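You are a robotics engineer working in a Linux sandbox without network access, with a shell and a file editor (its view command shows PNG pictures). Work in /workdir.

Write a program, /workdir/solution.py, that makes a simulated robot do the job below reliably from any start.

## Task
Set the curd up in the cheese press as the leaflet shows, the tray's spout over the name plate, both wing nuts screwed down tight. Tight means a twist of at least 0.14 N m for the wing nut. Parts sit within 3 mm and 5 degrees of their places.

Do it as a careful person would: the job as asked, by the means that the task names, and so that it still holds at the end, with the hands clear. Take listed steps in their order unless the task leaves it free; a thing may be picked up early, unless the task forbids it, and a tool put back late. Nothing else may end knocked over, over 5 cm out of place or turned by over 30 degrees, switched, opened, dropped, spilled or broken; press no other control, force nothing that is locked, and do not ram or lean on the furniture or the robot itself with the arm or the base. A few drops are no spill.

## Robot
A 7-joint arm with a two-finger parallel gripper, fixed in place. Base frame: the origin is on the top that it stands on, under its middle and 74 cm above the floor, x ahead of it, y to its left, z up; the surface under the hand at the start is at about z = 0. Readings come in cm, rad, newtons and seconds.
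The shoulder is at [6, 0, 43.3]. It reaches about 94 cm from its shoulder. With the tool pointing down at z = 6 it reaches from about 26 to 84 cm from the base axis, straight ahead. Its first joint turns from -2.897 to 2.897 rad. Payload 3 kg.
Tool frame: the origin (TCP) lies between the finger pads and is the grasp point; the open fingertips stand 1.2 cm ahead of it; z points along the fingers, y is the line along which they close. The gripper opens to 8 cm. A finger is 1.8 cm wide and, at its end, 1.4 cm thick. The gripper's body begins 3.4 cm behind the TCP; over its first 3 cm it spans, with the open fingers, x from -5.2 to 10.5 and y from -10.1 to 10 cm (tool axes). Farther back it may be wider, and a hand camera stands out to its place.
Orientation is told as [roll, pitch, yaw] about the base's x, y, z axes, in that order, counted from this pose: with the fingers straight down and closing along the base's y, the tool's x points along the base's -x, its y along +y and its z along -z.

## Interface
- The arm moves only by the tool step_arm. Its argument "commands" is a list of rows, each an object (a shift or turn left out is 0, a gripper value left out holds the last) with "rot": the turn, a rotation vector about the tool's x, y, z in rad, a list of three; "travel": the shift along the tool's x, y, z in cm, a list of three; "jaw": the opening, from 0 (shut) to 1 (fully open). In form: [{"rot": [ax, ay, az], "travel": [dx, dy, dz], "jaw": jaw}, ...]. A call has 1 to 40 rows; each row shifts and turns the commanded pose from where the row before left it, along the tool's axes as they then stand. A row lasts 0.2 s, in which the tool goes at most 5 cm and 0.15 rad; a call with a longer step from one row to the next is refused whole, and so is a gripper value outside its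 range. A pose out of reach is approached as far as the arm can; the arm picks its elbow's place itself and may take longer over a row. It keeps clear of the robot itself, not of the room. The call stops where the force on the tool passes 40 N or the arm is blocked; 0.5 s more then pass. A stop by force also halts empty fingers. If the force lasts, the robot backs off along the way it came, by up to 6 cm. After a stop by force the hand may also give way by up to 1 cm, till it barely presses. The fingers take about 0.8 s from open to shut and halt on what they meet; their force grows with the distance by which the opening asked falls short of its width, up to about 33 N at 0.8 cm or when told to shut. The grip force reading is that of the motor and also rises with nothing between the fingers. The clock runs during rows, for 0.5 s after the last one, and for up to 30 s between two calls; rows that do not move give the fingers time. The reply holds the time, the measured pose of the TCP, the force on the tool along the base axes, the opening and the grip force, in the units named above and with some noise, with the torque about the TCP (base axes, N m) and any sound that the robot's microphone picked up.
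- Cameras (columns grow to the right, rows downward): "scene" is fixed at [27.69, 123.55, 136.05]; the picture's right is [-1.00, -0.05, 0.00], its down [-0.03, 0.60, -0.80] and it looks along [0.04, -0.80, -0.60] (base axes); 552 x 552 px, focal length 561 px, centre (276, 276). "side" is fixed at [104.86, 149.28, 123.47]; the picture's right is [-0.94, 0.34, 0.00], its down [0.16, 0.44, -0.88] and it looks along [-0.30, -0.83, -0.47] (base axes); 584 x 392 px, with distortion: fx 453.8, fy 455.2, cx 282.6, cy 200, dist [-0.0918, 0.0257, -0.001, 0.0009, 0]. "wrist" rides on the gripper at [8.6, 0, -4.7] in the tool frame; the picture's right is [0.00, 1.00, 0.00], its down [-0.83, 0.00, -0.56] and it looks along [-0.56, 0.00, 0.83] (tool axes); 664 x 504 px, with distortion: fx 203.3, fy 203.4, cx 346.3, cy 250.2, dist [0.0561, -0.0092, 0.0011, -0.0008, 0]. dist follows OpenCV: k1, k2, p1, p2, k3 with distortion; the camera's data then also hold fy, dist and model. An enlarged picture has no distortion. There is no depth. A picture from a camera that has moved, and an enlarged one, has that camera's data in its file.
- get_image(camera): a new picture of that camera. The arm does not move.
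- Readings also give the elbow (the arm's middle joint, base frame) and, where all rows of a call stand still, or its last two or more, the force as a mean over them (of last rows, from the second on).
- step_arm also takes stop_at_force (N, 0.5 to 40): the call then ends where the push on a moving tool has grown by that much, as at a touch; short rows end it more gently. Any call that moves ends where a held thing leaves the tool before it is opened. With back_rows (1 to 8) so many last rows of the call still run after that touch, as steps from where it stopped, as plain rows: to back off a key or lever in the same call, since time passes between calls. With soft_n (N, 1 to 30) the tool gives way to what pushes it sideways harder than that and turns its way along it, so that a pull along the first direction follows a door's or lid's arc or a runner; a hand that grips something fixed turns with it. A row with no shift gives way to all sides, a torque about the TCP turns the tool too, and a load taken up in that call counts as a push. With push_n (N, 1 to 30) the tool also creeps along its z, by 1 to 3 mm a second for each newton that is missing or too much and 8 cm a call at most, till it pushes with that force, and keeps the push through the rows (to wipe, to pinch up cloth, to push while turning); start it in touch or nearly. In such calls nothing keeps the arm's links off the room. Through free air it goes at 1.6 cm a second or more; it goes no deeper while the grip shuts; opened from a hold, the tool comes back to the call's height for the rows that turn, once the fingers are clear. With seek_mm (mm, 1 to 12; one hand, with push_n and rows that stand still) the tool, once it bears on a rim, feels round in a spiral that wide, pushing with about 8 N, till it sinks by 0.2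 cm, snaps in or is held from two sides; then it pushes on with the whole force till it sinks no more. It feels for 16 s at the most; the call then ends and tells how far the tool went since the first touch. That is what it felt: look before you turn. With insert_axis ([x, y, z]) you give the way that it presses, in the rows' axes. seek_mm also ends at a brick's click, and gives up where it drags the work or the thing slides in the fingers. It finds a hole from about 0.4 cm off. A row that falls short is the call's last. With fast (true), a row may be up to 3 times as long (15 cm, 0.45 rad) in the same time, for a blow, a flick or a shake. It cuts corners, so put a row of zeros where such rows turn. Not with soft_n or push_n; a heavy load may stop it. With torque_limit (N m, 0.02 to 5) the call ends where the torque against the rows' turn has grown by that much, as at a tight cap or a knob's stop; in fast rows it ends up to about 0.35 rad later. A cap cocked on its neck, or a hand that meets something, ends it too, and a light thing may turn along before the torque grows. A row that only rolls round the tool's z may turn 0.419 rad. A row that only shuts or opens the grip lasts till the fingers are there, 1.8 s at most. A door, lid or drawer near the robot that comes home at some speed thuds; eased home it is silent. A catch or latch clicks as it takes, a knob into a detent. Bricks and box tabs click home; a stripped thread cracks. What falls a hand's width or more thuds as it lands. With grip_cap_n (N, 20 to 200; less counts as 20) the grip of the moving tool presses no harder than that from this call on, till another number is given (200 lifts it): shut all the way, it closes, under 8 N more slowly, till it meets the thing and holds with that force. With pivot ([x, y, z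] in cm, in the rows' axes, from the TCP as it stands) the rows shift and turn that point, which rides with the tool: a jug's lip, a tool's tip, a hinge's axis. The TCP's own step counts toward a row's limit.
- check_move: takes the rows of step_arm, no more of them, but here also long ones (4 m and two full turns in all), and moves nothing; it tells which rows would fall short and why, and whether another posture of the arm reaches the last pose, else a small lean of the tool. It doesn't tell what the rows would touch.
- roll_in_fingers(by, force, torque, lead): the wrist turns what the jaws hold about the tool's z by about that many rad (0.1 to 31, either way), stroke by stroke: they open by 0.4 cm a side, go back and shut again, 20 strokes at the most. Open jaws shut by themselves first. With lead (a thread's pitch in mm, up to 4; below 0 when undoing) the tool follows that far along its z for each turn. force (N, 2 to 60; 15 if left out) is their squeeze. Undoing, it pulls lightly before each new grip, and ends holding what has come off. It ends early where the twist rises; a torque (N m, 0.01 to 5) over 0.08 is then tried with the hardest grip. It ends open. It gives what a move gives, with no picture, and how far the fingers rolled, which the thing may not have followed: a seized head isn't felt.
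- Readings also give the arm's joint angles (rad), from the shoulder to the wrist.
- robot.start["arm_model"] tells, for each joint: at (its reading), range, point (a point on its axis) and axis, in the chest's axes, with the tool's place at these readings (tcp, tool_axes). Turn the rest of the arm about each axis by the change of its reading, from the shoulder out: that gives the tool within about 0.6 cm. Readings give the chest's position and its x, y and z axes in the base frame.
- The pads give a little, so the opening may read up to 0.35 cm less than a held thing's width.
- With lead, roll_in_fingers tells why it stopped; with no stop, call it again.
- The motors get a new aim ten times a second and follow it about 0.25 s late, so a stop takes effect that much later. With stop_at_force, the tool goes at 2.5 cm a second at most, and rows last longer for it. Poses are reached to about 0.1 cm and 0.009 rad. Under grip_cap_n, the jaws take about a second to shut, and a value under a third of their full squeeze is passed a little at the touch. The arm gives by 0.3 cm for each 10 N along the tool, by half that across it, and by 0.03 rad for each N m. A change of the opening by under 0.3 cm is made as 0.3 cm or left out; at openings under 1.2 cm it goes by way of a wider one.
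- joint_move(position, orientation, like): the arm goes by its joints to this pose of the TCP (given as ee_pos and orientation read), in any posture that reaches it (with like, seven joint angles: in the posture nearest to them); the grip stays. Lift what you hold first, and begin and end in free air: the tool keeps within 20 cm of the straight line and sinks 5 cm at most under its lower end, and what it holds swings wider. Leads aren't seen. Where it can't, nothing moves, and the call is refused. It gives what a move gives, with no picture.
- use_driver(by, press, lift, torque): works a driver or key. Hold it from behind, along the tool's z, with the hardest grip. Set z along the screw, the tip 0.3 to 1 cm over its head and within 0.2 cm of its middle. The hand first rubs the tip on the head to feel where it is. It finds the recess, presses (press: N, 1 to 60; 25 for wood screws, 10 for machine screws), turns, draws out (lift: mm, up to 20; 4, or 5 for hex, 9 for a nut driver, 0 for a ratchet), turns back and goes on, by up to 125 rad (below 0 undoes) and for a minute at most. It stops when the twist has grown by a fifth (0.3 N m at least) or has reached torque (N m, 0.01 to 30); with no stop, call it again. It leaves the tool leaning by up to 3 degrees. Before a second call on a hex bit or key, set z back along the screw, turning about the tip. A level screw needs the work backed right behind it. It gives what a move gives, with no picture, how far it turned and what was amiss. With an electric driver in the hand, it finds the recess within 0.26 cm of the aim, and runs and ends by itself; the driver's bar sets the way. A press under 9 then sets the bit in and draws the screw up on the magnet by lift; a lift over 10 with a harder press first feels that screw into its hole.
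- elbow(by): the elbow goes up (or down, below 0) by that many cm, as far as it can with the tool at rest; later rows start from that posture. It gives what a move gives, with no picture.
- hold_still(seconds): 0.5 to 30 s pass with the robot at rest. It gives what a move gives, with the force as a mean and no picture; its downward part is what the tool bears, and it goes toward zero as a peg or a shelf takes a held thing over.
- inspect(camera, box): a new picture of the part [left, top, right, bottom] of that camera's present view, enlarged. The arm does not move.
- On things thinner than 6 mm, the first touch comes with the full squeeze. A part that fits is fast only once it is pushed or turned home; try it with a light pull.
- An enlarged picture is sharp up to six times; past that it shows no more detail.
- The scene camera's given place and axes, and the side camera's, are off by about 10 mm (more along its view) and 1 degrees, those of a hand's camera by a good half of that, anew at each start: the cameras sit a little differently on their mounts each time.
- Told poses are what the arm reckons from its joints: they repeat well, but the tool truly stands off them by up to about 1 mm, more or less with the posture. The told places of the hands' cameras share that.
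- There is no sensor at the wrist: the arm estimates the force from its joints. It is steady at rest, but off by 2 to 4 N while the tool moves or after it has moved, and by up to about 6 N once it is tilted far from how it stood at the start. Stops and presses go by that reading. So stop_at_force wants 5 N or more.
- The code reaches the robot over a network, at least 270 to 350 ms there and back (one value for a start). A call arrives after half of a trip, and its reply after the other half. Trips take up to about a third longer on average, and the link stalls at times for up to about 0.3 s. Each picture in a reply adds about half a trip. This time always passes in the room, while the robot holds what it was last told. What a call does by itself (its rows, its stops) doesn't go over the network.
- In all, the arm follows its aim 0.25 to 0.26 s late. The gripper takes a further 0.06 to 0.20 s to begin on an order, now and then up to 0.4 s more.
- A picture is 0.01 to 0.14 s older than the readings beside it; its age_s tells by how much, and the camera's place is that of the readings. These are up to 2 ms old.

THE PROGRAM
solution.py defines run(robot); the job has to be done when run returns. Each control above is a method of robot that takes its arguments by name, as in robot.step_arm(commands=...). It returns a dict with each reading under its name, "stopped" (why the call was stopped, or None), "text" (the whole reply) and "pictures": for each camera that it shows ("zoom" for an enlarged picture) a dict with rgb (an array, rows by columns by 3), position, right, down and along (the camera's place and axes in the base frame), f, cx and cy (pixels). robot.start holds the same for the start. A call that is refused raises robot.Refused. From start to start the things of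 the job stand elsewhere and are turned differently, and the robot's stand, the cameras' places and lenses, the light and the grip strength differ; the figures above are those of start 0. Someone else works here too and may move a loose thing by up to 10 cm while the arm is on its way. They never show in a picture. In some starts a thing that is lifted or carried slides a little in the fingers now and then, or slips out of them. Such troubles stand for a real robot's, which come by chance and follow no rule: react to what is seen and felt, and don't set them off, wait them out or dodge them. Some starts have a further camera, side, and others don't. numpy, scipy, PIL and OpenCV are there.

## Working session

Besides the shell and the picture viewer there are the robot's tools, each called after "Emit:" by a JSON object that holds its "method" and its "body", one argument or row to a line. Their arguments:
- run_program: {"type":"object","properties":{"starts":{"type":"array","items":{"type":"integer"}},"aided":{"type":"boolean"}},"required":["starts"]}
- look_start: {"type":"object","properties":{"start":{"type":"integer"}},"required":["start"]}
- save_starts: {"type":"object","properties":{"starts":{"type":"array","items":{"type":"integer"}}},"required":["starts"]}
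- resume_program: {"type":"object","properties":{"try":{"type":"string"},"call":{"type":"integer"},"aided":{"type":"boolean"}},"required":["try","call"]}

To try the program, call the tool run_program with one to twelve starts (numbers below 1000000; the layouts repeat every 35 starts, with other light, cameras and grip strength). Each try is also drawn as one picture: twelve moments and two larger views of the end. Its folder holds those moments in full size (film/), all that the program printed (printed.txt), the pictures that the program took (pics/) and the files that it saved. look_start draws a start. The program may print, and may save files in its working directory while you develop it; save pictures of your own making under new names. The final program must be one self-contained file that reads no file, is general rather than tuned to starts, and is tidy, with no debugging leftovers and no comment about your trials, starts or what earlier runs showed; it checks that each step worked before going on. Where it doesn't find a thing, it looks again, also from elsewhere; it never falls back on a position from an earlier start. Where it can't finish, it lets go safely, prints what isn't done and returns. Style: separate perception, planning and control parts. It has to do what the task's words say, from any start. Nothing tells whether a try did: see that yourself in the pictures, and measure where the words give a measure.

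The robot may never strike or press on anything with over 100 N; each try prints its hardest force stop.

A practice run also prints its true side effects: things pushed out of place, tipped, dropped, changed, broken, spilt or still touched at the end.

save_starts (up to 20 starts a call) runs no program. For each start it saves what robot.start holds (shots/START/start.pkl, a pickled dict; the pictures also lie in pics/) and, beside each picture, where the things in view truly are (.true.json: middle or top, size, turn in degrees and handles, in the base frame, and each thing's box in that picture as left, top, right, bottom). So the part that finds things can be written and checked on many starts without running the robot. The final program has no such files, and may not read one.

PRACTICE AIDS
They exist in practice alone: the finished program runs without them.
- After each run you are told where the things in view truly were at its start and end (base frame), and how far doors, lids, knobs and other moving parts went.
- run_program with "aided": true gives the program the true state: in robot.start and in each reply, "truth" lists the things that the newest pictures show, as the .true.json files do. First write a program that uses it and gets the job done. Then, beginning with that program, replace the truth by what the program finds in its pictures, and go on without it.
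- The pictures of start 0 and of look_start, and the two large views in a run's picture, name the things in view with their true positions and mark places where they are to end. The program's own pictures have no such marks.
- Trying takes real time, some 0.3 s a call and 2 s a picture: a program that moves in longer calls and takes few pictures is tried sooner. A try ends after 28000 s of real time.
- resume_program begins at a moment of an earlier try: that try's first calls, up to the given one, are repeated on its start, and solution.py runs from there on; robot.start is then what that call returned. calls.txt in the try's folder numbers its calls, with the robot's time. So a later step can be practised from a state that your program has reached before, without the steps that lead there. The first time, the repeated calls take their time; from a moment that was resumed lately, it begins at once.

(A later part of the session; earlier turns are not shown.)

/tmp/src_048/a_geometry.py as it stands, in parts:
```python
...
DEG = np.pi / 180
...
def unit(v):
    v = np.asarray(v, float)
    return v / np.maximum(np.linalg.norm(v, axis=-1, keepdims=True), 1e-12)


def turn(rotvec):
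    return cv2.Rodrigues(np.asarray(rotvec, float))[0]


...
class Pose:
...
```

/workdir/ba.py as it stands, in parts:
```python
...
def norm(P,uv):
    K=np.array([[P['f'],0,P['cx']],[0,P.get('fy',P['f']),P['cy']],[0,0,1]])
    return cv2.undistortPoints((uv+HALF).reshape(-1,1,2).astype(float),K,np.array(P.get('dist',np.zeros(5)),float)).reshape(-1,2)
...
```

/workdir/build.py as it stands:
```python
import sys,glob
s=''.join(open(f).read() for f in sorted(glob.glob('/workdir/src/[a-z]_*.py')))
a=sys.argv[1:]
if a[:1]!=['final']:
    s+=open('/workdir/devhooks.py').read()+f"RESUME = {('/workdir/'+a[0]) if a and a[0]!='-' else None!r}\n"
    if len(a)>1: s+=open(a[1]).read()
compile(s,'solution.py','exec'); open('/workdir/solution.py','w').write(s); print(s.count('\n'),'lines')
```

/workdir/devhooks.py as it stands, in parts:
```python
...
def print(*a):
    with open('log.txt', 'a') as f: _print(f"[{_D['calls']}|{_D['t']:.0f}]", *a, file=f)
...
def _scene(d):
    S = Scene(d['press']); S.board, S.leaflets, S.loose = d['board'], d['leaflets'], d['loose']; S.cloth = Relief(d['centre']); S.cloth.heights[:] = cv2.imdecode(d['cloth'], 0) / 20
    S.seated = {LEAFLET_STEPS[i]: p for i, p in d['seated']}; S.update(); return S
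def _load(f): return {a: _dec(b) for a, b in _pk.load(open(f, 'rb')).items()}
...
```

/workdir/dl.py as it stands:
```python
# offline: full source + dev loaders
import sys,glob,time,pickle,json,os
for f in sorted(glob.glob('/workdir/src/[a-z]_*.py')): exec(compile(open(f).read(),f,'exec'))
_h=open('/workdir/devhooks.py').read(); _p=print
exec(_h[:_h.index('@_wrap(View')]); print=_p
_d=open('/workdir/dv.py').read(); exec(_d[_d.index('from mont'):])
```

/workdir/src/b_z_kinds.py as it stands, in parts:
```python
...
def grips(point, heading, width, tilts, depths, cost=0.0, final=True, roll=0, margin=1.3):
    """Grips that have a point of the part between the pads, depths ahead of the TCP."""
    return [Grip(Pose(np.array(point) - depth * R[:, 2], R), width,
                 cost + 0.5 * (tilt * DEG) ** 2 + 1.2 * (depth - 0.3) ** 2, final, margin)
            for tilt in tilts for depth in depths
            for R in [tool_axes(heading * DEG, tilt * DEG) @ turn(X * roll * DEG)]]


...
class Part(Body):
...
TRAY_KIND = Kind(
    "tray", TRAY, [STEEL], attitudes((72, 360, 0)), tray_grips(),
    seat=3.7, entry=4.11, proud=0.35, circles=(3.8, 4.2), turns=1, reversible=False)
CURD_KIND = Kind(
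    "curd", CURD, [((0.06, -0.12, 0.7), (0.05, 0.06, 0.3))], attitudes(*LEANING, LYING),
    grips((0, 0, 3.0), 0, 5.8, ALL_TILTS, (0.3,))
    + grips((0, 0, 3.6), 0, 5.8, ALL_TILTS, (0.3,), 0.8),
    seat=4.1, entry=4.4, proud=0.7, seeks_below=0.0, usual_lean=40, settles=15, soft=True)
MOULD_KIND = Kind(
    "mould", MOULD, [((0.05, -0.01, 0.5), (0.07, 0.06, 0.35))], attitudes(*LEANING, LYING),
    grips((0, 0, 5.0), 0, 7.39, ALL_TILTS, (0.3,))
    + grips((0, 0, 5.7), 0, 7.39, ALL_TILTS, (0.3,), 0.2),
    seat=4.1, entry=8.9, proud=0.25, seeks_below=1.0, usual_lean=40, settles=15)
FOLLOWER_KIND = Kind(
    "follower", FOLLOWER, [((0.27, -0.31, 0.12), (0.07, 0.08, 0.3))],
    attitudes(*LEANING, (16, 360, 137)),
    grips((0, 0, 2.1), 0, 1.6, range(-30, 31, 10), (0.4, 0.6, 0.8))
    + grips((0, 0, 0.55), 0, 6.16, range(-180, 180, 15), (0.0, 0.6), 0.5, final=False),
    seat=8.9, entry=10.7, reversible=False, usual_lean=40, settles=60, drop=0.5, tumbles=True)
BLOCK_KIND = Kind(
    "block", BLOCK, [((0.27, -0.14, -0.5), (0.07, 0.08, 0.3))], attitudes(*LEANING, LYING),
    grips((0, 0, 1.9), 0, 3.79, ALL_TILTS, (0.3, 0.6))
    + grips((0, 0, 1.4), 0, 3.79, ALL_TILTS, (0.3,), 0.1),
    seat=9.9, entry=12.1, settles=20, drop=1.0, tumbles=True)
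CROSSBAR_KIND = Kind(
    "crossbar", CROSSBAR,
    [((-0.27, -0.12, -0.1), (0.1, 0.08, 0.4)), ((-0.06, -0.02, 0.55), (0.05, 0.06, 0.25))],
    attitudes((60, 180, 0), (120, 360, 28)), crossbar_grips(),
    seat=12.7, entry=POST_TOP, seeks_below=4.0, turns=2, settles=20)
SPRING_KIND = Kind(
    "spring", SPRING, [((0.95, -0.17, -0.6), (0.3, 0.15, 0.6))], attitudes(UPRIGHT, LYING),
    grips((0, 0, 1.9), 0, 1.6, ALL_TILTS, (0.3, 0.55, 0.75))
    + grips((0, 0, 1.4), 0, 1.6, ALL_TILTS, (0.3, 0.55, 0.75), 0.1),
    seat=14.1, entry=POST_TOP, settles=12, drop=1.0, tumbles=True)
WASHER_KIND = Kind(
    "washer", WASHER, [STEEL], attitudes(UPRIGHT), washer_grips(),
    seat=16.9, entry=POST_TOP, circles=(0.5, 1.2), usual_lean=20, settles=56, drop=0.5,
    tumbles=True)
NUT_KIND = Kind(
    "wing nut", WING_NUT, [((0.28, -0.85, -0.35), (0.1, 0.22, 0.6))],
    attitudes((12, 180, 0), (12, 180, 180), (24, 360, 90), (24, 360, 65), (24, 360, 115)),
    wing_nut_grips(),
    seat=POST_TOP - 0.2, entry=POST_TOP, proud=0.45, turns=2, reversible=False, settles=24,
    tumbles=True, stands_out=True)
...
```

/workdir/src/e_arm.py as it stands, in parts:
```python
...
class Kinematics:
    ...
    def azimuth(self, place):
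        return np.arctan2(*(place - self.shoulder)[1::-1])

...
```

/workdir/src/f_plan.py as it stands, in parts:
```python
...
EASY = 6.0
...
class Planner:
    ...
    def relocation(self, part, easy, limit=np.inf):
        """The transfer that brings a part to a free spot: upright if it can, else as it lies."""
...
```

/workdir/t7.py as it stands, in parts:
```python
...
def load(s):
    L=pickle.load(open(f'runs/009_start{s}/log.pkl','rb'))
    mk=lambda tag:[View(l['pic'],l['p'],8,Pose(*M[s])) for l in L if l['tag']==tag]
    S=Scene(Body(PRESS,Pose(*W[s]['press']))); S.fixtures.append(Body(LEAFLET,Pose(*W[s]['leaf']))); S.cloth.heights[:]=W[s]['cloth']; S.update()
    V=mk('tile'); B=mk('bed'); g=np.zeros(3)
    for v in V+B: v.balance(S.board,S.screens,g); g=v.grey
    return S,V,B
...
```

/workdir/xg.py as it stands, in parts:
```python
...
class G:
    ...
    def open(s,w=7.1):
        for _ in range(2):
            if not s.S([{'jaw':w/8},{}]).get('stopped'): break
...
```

```bash
cd /workdir && cat src/d_search.py
```

```text
# ======================================================================================
# Perception: finding things
# ======================================================================================

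SLIDE, DIRECTIONS = 12, 8
SURE = 0.4
HALO = yaws(24)[:, 0]


def grain(shape):
    """The step, in cm, by which a shape's outline is slid over a picture."""
    return float(np.clip(0.07 * shape.reach, 0.12, 0.5))


def edge_maps(patch):
    """How clearly each cell of a patch shows an edge across each of several directions."""
    gx, gy = (cv2.Sobel(patch, -1, 1 - k, k) / 4 for k in (0, 1))
    xx, xy, yy = ((a * b).sum(-1) for a, b in ((gx, gx), (gx, gy), (gy, gy)))
    a = (np.arange(DIRECTIONS, dtype=np.float32) * np.pi / DIRECTIONS)[:, None, None]
    across = np.sqrt(np.abs(xx * np.cos(a) ** 2 + xy * np.sin(2 * a) + yy * np.sin(a) ** 2))
    pure = np.maximum(across - 1.3 * np.roll(across, DIRECTIONS // 2, axis=0), 0)
    return np.array([cv2.GaussianBlur(p / (p + 0.08), (0, 0), 0.6) for p in pure])


def slide_outline(view, shape, rotations, middle, colours=None):
    """Slides a shape in each rotation over the picture round middle.

    Gives each rotation's best score, and the pixel at which the shape's middle then lies.
    """
    step = grain(shape) * view.pixels_per_cm(middle)
    half = int(2 * shape.reach / grain(shape)) + SLIDE
    size, centre = 2 * half + 1, view.project(middle)
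    grid = centre + step * (np.dstack(np.meshgrid(np.arange(size), np.arange(size))) - half)
    body = Body(shape, Pose(middle - shape.middle))
    maps = edge_maps(view.strips(body, grid, 0.55 * step)) * view.inside(grid)
    slides = np.array(list(itertools.product(range(-SLIDE, SLIDE + 1), repeat=2)))

    def cells(points):
        pixels = view.project((points - shape.middle) @ rotations.transpose(0, 2, 1) + middle)
        index = np.clip(np.round((pixels - centre) / step), SLIDE - half, half - SLIDE) + half
        return pixels, (index @ (1, size)).astype(np.int32)

    every = max(1, (len(shape.points) + len(shape.walls)) // 130)
    points, tangents, seen = shape.edges((view.eye.p - middle) @ rotations + shape.middle, every)
    pixels, index = cells(points)
    ahead = cells(points + 0.01 * tangents)[0] - pixels
    direction = np.round(np.arctan2(ahead[..., 0], -ahead[..., 1]) / np.pi * DIRECTIONS)
    index += (direction % DIRECTIONS).astype(np.int32) * size ** 2
    shifts = (slides @ (1, size)).astype(np.int32)
    scores = np.array([maps.take(i[s, None] + shifts).mean(0) for i, s in zip(index, seen)])
    if colours:
        patch = view.tint(colours, grid)
        scores *= [0.3 + patch.take(i[:, None] + shifts).mean(0) for i in cells(shape.filling)[1]]
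    return scores.max(1), centre + step * slides[scores.argmax(1)]


def peaks(image, radius, least):
    """The pixels (column, row) that top an image within radius, highest first."""
    size = 2 * int(radius) + 1
    tops = (image > least) & (image >= cv2.dilate(image, np.ones((size, size))))
    rows, columns = np.nonzero(tops)
    return np.c_[columns, rows][np.argsort(-image[rows, columns])]


def best(finds):
    """The first in rank of some (score, body) pairs."""
    return max(finds, key=lambda find: find[0], default=(0.0, None))


def refit(body, views, spans, leeway, screens=(), least_shown=0.7):
    """The best of several fits, one from each span, as (support, body)."""
    bodies = [fit(body, views, narrowing(span), leeway, screens) for span in spans]
    return best((support(b, views, screens, least_shown), b) for b in bodies)


def camera_mount(views, reach):
    """(support, pose): where the camera truly sits on the hand, from a view of each open finger.

    It is sought up to reach from where the views have it, and further along its line of sight.
    """
    tool, eye = views[0].tool, views[0].eye
    both = list(dict.fromkeys(views))

    def from_start(shift):
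        H, b = np.eye(3) * 1e-3, np.zeros(3)
        for side, view in zip(SIDES, views):
            finger = open_fingers_shape([side])
            middle = tool(finger.middle)
            ray = view.ray(slide_outline(view, finger, tool.R[None], middle + shift)[1][0])
            across = np.eye(3) - np.outer(ray, ray)
            H, b = H + across, b + across @ (eye.p - middle)
        fingers = Body(open_fingers_shape(SIDES), tool.shifted(np.linalg.solve(H, b)))
        fingers = fit(fingers, both, [0.2, 0.12, 0.07, 0.04, 0.025, 0.02], slack(1, 1, 1, 1))
        return support(fingers, both), fingers.pose.inv() @ eye

    for view in views:
        view.screens = []
    return best(from_start(eye.R @ shift * reach)
                for shift in itertools.product((-1, 0, 1), (-1, 0, 1), (-1.5, 0, 1.5)))


def press_candidates(view):
    """Places where something green and large enough for the bed may lie on the table."""
    logs = view.logs(1.5)
    green = np.minimum(logs[..., 1] - logs[..., 0], logs[..., 1] - logs[..., 2] + 0.05) > 0.1
    grid = np.dstack(np.meshgrid(*[np.arange(-110.0, 111)] * 2, [BED_TOP]))
    top = sample(green.astype(np.float32), view.project(grid))
    top *= view.shows(grid.reshape(-1, 3)).reshape(top.shape)
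    score = cv2.GaussianBlur(top, (0, 0), 4.5) - cv2.GaussianBlur(top, (0, 0), 13)
    places = [grid[row, column] for column, row in peaks(score, 8, 0.2)]
    return [p for p in places if np.linalg.norm(p[:2]) < 90]


def press_near(view, place, screens=()):
    """(support, body) for the press near a place, whichever way round it stands."""
    middle, rotations = np.r_[place[:2], PRESS.middle[2]], yaws(45, np.pi)
    scores, pixels = slide_outline(view, PRESS, rotations, middle)
    starts = [Pose(view.on_level(pixels[k], middle[2]) - PRESS.middle, rotations[k])
              for k in np.argsort(-scores)[:2]]
    return best(refit(Body(PRESS, pose), [view], (1.2, 0.7), slack(2, 0.05, 0.1, 5), screens)
                for pose in starts)


def press_again(press, views, screens):
    """(support, body) for the press, sought all round its last pose if that fits badly."""
    leeway = slack(1, 0.05, 0.1, 3)
    found = refit(press, views, (0.8, 0.4, 0.15), leeway, screens, 0.4)
    for reach in (2.0, 1.0, 0.5):
        if found[0] < 1.5 * SURE:
            starts = [found[1].placed(found[1].pose.shifted(reach * R[0])) for R in yaws(8)]
            found = best([found] + [refit(start, views, (0.6 * reach,), leeway, screens, 0.4)
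                                    for start in starts])
    return found


def name_plate_sides(press, view):
    """How yellow the strip is along each long side of the bed, the -y side first."""
    strip = np.mgrid[-2.5:2.6:0.25, 6.4:7.0:0.05, 1.8:3.4:0.2].reshape(3, -1).T
    shares = []
    for side in SIDES:
        points = press.pose(strip * (1, side, 1))
        shares.append(view.tint(YELLOW, view.project(points)[None]).mean()
                      * view.shows(points, [press]).mean())
    return np.array(shares)


def find_leaflets(board, overview, views):
    """The leaflet that faces the board from a long side, in a list; empty if none is seen."""
    u, v = np.mgrid[-19:20:5.4, 0.06:1:0.17].reshape(2, -1)
    face = np.c_[u, 9.6 * v, 26.5 * v]
    beside = np.vstack([face[:6] - 4 * X, face[-6:] + 4 * X, face[::6] * X - 2 * Y])
    feet = np.mgrid[-50:51:1.5, 14:36:1.5, 0:1].reshape(3, -1).T
    paper = cv2.GaussianBlur(overview.tint(PAPER, overview.grid(1)), (0, 0), 2)
    guesses = []
    for side, askew in itertools.product(yaws(2), range(-12, 13, 4)):
        places = board.pose(feet @ side.T)
        R = board.pose.R @ side @ turn(Z * askew * DEG)
        inner, outer = (sample(paper, overview.project(places[:, None] + p @ R.T)).mean(1)
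                        for p in (face, beside))
        k = np.argmax(inner - outer)
        guesses.append((inner[k] - outer[k], Pose(places[k], R)))
    guesses.sort(key=lambda guess: -guess[0])
    score, leaflet = best(refit(Body(LEAFLET, pose), [overview, *views], (3.0,),
                                slack(3, 0.1, 0.3, 5)) for _, pose in guesses[:4])
    return [leaflet] if max(score, guesses[0][0]) > 0.3 else []


def cloth_heights(relief, views, screens):
    """A generous mound wherever the views agree on a broad patch of yellow or green."""
    every = 4
    cells = np.moveaxis(np.indices(np.array(relief.heights.shape) // every), 0, -1) * every
    places = relief.places(cells + every / 2, 1.5)
    seen, coloured = np.zeros((2, *places.shape[:2]))
    for view in views:
        shown = view.shows(places.reshape(-1, 3), screens).reshape(seen.shape)
        seen += shown
        coloured += shown * (view.tint(YELLOW + GREEN, view.project(places)) > 0.15)
    patch = (coloured > 0.7 * seen).astype(np.uint8)
    for operation, size in ((cv2.MORPH_CLOSE, 3), (cv2.MORPH_OPEN, 17), (cv2.MORPH_DILATE, 3)):
        disc = cv2.getStructuringElement(cv2.MORPH_ELLIPSE, (size, size))
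        patch = cv2.morphologyEx(patch, operation, disc)
    inward = cv2.distanceTransform(patch, cv2.DIST_L2, 3) * every * relief.CELL
    return cv2.resize(np.minimum(2.0 * inward, 11), relief.heights.shape[::-1])


def circle_votes(view, kind, pixels, cell):
    """How clearly the circles of a kind show round each of a grid of pixels."""
    step = np.linalg.norm(np.median(np.diff(pixels, axis=0), axis=(0, 1)))
    maps = edge_maps(view.strips(Part(kind, Pose()), pixels, 0.5 * step))
    votes = 1.0
    for radius in kind.circles:
        ring = 0.0
        for k in range(2 * DIRECTIONS):
            a = k * np.pi / DIRECTIONS
            shift = np.round(radius / cell * np.array([np.sin(a), np.cos(a)])).astype(int)
            ring += np.roll(maps[k % DIRECTIONS], -shift, (0, 1)) / (2 * DIRECTIONS)
        votes = votes * ring
    return votes ** (1 / len(kind.circles))


def sightings(kind, view, scene):
    """(strength, place) for the spots in a view that look most like a part of this kind."""
    size = min(kind.shape.reach, 1.5 if kind is CROSSBAR_KIND else 3.0)
    cell = max(0.13, max(kind.circles) / 16 if kind.circles else size / 7)
    rim = view.on_level(np.array([(0, 0), (0, 1), (1, 0), (1, 1)]) * view.size, 2.0)[:, :2]
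    low, high = view.eye.p[:2] + np.clip([rim.min(0), rim.max(0)] - view.eye.p[:2], -50, 50)
    pixels = view.project(np.dstack(np.meshgrid(np.arange(low[0], high[0], cell),
                                                np.arange(low[1], high[1], cell), [2.0])))
    tint = view.tint(kind.colours, pixels) * view.inside(pixels)
    inner, outer = (cv2.GaussianBlur(tint, (0, 0), share * size / cell) for share in (0.5, 1.3))
    strength = inner - outer
    if kind.circles:
        strength = circle_votes(view, kind, pixels, cell) * np.minimum(3 * inner, 1)
    found = []
    for column, row in peaks(strength.astype(np.float32), size / cell, 0.04)[:25]:
        pixel = pixels[row, column]
        place = scene.ground.landing(view.eye.p, view.ray(pixel), min(kind.shape.middle[2], 1.0))
        seated = any(np.linalg.norm(np.cross(view.ray(pixel), part.middle - view.eye.p)) < size
                     for part in scene.stack if part.kind is kind)
        if not seated and scene.may_hold_part(place) and view.shows(place[None], scene.fixtures)[0]:
            level = scene.ground.under(place) + kind.shape.middle[2]
            found.append((strength[row, column], view.on_level(pixel, level)))
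    return found[:4]


def likeness(part, views, screens, least_shown=0.7, give=0.0):
    """How well the views bear out both the edges and the colour of a part."""
    kind = part.kind

    def tints(points_for):
        shown = [(view, points_for(view)) for view in views]
        shown = [(view, points[view.shows(points, screens)]) for view, points in shown]
        return [view.tint(kind.colours, view.project(points)[None]).mean()
                for view, points in shown if len(points) > 5] or [0.0]

    score = support(part, views, screens, least_shown, give)
    score *= min(1.0, 0.2 + 2.5 * max(tints(lambda view: part.pose(kind.shape.filling))))
    if kind.stands_out:
        halo = tints(lambda view: part.middle + (kind.shape.reach + 0.4) * HALO @ view.eye.R.T)
        score *= max(0.5, 1 - 3 * np.mean(halo))
    rise = abs(part.pose.axis[2]) if kind.reversible else part.pose.axis[2]
    return score * (0.75 if rise < np.cos(kind.usual_lean * DEG) else 1.0)


def resting(kind, rotation, view, pixel, middle, ground):
    """The part, turned so, that lies on the ground near middle and shows at a pixel."""
    corners = (kind.shape.corners - kind.shape.middle) @ rotation.T
    for _ in range(2):
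        level = (ground.under(middle + 0.85 * corners) - corners[:, 2]).max()
        middle = view.on_level(pixel, np.clip(level, middle[2] - 1.5, middle[2] + 1.5))
    return Part(kind, Pose(middle - rotation @ kind.shape.middle, rotation))


def laid_flat(part, ground):
    """The part set exactly upright or on its side on level ground, if it nearly lies so."""
    axis = part.pose.axis
    flat = unit(axis * (1, 1, 0)) if abs(axis[2]) < 0.5 else np.sign(axis[2]) * Z
    if angle(axis, flat) > 16 * DEG:
        return None
    part = part.turned(swing(axis, flat))
    low = part.corners[part.corners[:, 2] < part.corners[:, 2].min() + 0.3]
    levels = ground.under(low.mean(0) + 0.5 * (low - low.mean(0)))
    sink = part.corners[:, 2].min() - levels.max()
    if abs(sink) > 0.7 or np.mean(levels > levels.max() - 0.2) < 0.45:
        return None
    return part.placed(part.pose.shifted(-sink * Z))


def sharpened(part, views, ground, screens, span):
    """(likeness, part) after a fit; lying flat is taken where it fits about as well."""
    part = fit(part, views, narrowing(span), slack(1, 0.3, 10, 10), screens)
    score, flat = likeness(part, views, screens), laid_flat(part, ground)
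    if flat:
        tilt = 0.1 if abs(flat.pose.axis[2]) > 0.5 else 1.0
        flat = fit(flat, views, narrowing(0.6 * span), slack(1, 0.02, tilt, 10), screens)
        flat_score = likeness(flat, views, screens, give=0.15 * (len(views) > 1))
        if flat_score > 0.9 * score:
            return max(score, flat_score), flat
    return score, part


def by_its_spout(tray, views, screens):
    """(support, tray), turned by quarters till its spout lies where the views show one."""
    turned = [tray.placed(tray.pose @ Pose(R=R)) for R in yaws(4)]
    return best((support(Body(SPOUT, t.pose), views, screens, give=0.12), t) for t in turned)


def locate(kind, place, views, ground, screens, thorough=False):
    """(likeness, part) for the part of this kind that fits best near a place."""
    def margin(view):
        return min(*view.project(place), *view.size - view.project(place))

    def fits_from(view, middle, rotations=kind.attitudes, count=3):
        scores, pixels = slide_outline(view, kind.shape, rotations, middle, kind.colours)
        level = rotations[:, 2, 2] > 0.999
        return fits([resting(kind, rotations[k], view, pixels[k], middle, ground)
                     for k in {*np.argsort(-scores)[:count], np.argmax(scores * level)}])

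    def fits(starts):
        return [sharpened(part, views, ground, screens, 2 * grain(kind.shape)) for part in starts]

    def doubtful(below):
        return 0.35 * SURE < best(found)[0] < below * SURE

    views = sorted((v for v in views if v.shows(place[None], screens)[0]), key=margin)[:-3:-1]
    found = fits_from(views[0], place) if views else []
    if doubtful(np.inf if thorough else 1.4):
        found += fits_from(views[-1], best(found)[1].middle)
    for view in views:
        if kind.tumbles and doubtful(1.7 if thorough else 1.0):
            found += fits_from(view, best(found)[1].middle, kind.odd_attitudes, 6)
    if doubtful(np.inf) and kind is TRAY_KIND:
        return best(fits([by_its_spout(best(found)[1], views, screens)[1]]))
    if doubtful(np.inf) and thorough:
        found += fits([best(found)[1].turned(turn(R[0] * 10 * DEG)) for R in yaws(4)])
    return best(found)


def find_parts(kind, count, views, scene, taken):
    """Up to count parts of a kind, the likeliest first, away from the bodies taken."""
    def apart(place, bodies):
        return all(body.distance(place) > 0.3 and np.linalg.norm(body.middle - place) > 1.5
                   for body in bodies)

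    spots = sorted((spot for view in views for spot in sightings(kind, view, scene)),
                   key=lambda spot: -spot[0])
    found, tried = [], []
    for _, place in spots:
        sure = [part for score, part in found if score > 1.3 * SURE]
        if len(sure) >= count or len(tried) > count + 7:
            break
        untried = all(np.linalg.norm((place - p)[:2]) > 5 * grain(kind.shape) for p in tried)
        if untried and apart(place, taken + sure):
            tried.append(place)
            score, part = locate(kind, place, views, scene.ground, scene.screens)
            if score > 0.6 * SURE and scene.may_hold_part(part.middle):
                piled = any(np.linalg.norm((part.middle - body.middle)[:2]) < 0.5 * body.shape.reach
                            for body in taken if body.shape is not CROSSBAR)
                found.append((score * scene.trust_in(part) * (0.5 if piled else 1), part))
    parts = []
    for _, part in sorted(found, key=lambda find: -find[0]):
        if apart(part.middle, taken + parts):
            parts.append(part)
    return parts[:count]


def in_hand(expected, view):
    """(support, part) for a held part, which may have slid or swung between the pads.

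    One picture does not tell how a coil leans or how far off it is, so only a plain slide counts.
    """
    axes, pads, coil = view.tool.R, view.tool(PAD_MIDDLE), expected.shape.coil
    leeway = (slack_along(axes, (0.001, 0.001, 0.1), (0.05, 0.05, 0.05)) if coil
              else slack_along(axes, (0.15, 0.04, 0.1), (1.5, 4, 1.5)))

    def from_start(drop, swung, span):
        pose = Pose(pads - drop * Z, turn(axes[:, 1] * swung * DEG)) @ expected.pose.shifted(-pads)
        part = fit(expected.placed(pose), [view], narrowing(span), leeway, about=pads)
        return support(part, [view], least_shown=0.3), part

    score, part = best(from_start(0, 0, span) for span in (0.35, 0.15))
    if score < 0.6:
        drops = np.arange(0, max(1.3, expected.shape.middle[2]) + 0.1, 0.43)
        swings = (0,) if coil else (0, -12, 12, -28, 28)
        other = best(from_start(drop, swung, 0.4) for drop in drops for swung in swings)
        if other[0] > (1.4 if coil else 1.15) * score:
            score, part = other
    if coil and np.linalg.norm(part.middle - expected.middle) < 0.3:
        return score, expected
    return score, part


class Scene:
    """What is known to stand where. Seated parts are kept in the press's axes."""

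    def __init__(self, press):
        self.press, self.board = press, Body(BOARD, press.pose)
        self.stand, self.leaflets = Body(ROBOT_STAND, Pose()), []
        self.cloth = Relief(press.pose)
        self.loose, self.seated, self.false_leads = [], {}, []
        self.update()

    def update(self):
        """Builds the reliefs anew: of what parts may lie on, and of that with the leaflet."""
        self.ground = Relief(self.board.pose).with_bodies([self.board, self.press, *self.stack])
        self.standing = self.ground.with_bodies(self.leaflets)

    @property
    def stack(self):
        return [Part(step.kind, self.press.pose @ pose) for step, pose in self.seated.items()]

    @property
    def fixtures(self):
        return [self.stand, *self.leaflets]

    @property
    def screens(self):
        return [self.press, *self.fixtures, *self.stack]

    def others(self, part):
        """The loose parts but for the one that lies where this part does."""
        return [p for p in self.loose
                if p.kind is not part.kind or np.linalg.norm(p.middle - part.middle) > 1.5]

    def everything(self):
        return self.standing.with_bodies([self.stand, *self.loose], self.cloth.heights)

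    def may_hold_part(self, place):
        return bool((np.abs(self.board.pose.local(place)[:2]) < (56, 42)).all() and place[2] < 20
                    and self.standing.under(place) < self.ground.under(place) + 2
                    and self.cloth.under(place) < 5)

    def trust_in(self, part):
        """Lessened beside a cloth, and for each time that a closer look found no such part."""
        doubts = sum(lead.kind is part.kind and np.linalg.norm(lead.middle - part.middle) < 2
                     for lead in self.false_leads)
        return 0.5 ** doubts * (0.65 if self.cloth.under(around(part.middle, 3)).any() else 1)

    def note_seated(self, step, part):
        pose = Pose(part.pose.p, swing(part.pose.axis, Z) @ part.pose.R)
        self.seated[step] = self.press.pose.inv() @ pose
        if step.kind is not NUT_KIND:
            self.seated[step].p[2] = step.kind.seat
        self.loose = self.others(part)
        self.update()

    def note_surroundings(self, overview, views):
        if views:
            self.board = refit(self.board, views, (1.0, 0.3), slack(0.5, 0.02, 0.05, 1))[1]
        self.leaflets = find_leaflets(self.board, overview, views) or self.leaflets
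        self.cloth = Relief(self.board.pose)
        self.cloth.heights[:] = cloth_heights(self.cloth, [overview, *views], self.screens)
        self.update()

    def note_loose_parts(self, views):
        wanted = collections.Counter(s.kind for s in LEAFLET_STEPS if s not in self.seated)
        self.loose = []
        for kind, count in wanted.items():
            self.loose += find_parts(kind, count, views, self, self.loose + self.stack)
```

```bash
cd /workdir && cat > t42.py <<'E'
exec(open('dl.py').read())
run='068_start192'
d=_load(f'runs/{run}/exam_214.pkl'); S=_scene(d); K=Kinematics(pickle.load(open(f'runs/{run}/start.pkl','rb')))
p0=d['part']; print(p0.pose.p, np.linalg.norm((p0.pose.p-K.shoulder)[:2]))
rad=unit((p0.pose.p-K.shoulder)*(1,1,0))
if len(sys.argv)>1:
    FOLLOWER_KIND.grips+=grips((0,0,2.4),0,1.6,(-60,-50,-40,40,50,60),(0.6,0.8),final=False)
for kind in (TRAY_KIND,CURD_KIND,MOULD_KIND,FOLLOWER_KIND,BLOCK_KIND,CROSSBAR_KIND,SPRING_KIND,WASHER_KIND,NUT_KIND):
  if len(sys.argv)>1 and kind is not FOLLOWER_KIND: continue
  for yaw in ((0,45,90) if kind.turns else (0,)):
    out=[]
    for r in range(78,98,2):
        part=Part(kind,Pose(K.shoulder*(1,1,0)+r*unit(turn(Z*12*DEG)@rad),turn(Z*(yaw*DEG+K.azimuth(p0.pose.p)+12*DEG))))
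        S.loose=[part]; pl=Planner(K,S)
        t=pl.relocation(part,EASY,1e3)
        out.append(f'{r}:{t.cost:.0f}' if t else f'{r}:-')
        if not t: break
    print(kind.name,yaw,' '.join(out),flush=True)
E
timeout 500 python3 t42.py & timeout 500 python3 t42.py x > /tmp/x.txt; wait; cat /tmp/x.txt
python3 - <<'E'
import json,glob,numpy as np,collections
R=collections.defaultdict(list)
for s in range(35):
    fs=glob.glob(f'/workdir/shots/{s}/**/*.true.json',recursive=True)
    seen={}
    for f in fs:
        j=json.load(open(f))
        for t in (j if isinstance(j,list) else j.get('things',j.get('truth',[]))):
            if 'middle' in t: seen[(t['name'],tuple(np.round(t['middle'],0)))]=t
    for (n,_),t in seen.items(): R[n].append(round(float(np.hypot(t['middle'][0]-6,t['middle'][1]))))
for n,v in R.items(): print(n,sorted(v)[-8:])
E
```

```text
[69.73 57.68 -0.05] 85.95484966050395
tray 0 78:0 80:0 82:1 84:1 86:-
tray 45 78:0 80:0 82:0 84:1 86:1 88:-
tray 90 78:0 80:0 82:1 84:1 86:-
curd 0 78:0 80:0 82:1 84:1 86:-
mould 0 78:0 80:0 82:0 84:1 86:2 88:-
follower 0 78:0 80:0 82:1 84:1 86:-
block 0 78:0 80:0 82:1 84:2 86:-
crossbar 0 78:1 80:1 82:1 84:2 86:3 88:4 90:5 92:7 94:-
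crossbar 45 78:1 80:2 82:2 84:3 86:6 88:9 90:-
crossbar 90 78:5 80:5 82:-
spring 0 78:0 80:0 82:1 84:2 86:-
washer 0 78:4 80:5 82:6 84:7 86:-
wing nut 0 78:1 80:2 82:-
wing nut 45 78:0 80:1 82:1 84:-
wing nut 90 78:0 80:1 82:1 84:1 86:-
[69.73 57.68 -0.05] 85.95484966050395
follower 0 78:0 80:0 82:1 84:1 86:-
```

```bash
cd /workdir && python3 build.py final && awk 'length>100{print FILENAME": "FNR}' solution.py; grep -n -i -E "open\(|pickle|truth|trial|debug|start [0-9]|layout|TODO" solution.py; python3 -m pyflakes solution.py 2>&1 | head; python3 - <<'E'
import ast,re,collections
s=open('/workdir/solution.py').read(); t=ast.parse(s)
names=[n.name for n in ast.walk(t) if isinstance(n,(ast.FunctionDef,ast.ClassDef))]+[x.id for n in t.body if isinstance(n,ast.Assign) for tt in n.targets for x in ast.walk(tt) if isinstance(x,ast.Name)]
print('unused:',[n for n in set(names) if len(re.findall(r'\b'+n+r'\b',s))<2 and not n.startswith('__')])
E
grep -n "#" solution.py | grep -v "=====" ; ls runs | sed 's/.*start//' | sort -n -u | tr '\n' ' ' | cut -c380-; cp solution.py /workdir/final_a.py.txt
```

```text
3050 lines
python3.13: No module named pyflakes
unused: []
20:# Geometry
383:# The shapes of the things. A part's origin is the middle of its underside, z its axis.
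384:# The press's origin is on the table under its middle, x toward a post, the name plate
385:# at -y.
668:    # Beside the board's edge, one fingertip stays over the board and one goes down to the table.
753:# Perception: pictures, and shapes fitted to their edges
963:# Perception: finding things
1404:# Planning: what the arm reaches and which way it goes
1578:# Planning: where to look from, how to take a part and where to put it
2105:# Control: moving the arm and taking pictures
2108:# Paces, in cm a row.
2478:# Control: handling the parts
2658:            # This guide has play itself: the aim leans toward the bed's middle and draws it there.
2797:# Control: screwing the wing nuts down
2804:# The twist is read to about 0.15 N m, so the aim lies well over the 0.14 N m that is asked.
2899:# Control: the job
22 123 124 125 126 127 128 129 131 134 137 143 145 148 153 154 156 157 159 160 163 166 189 192 195 227 230 
```

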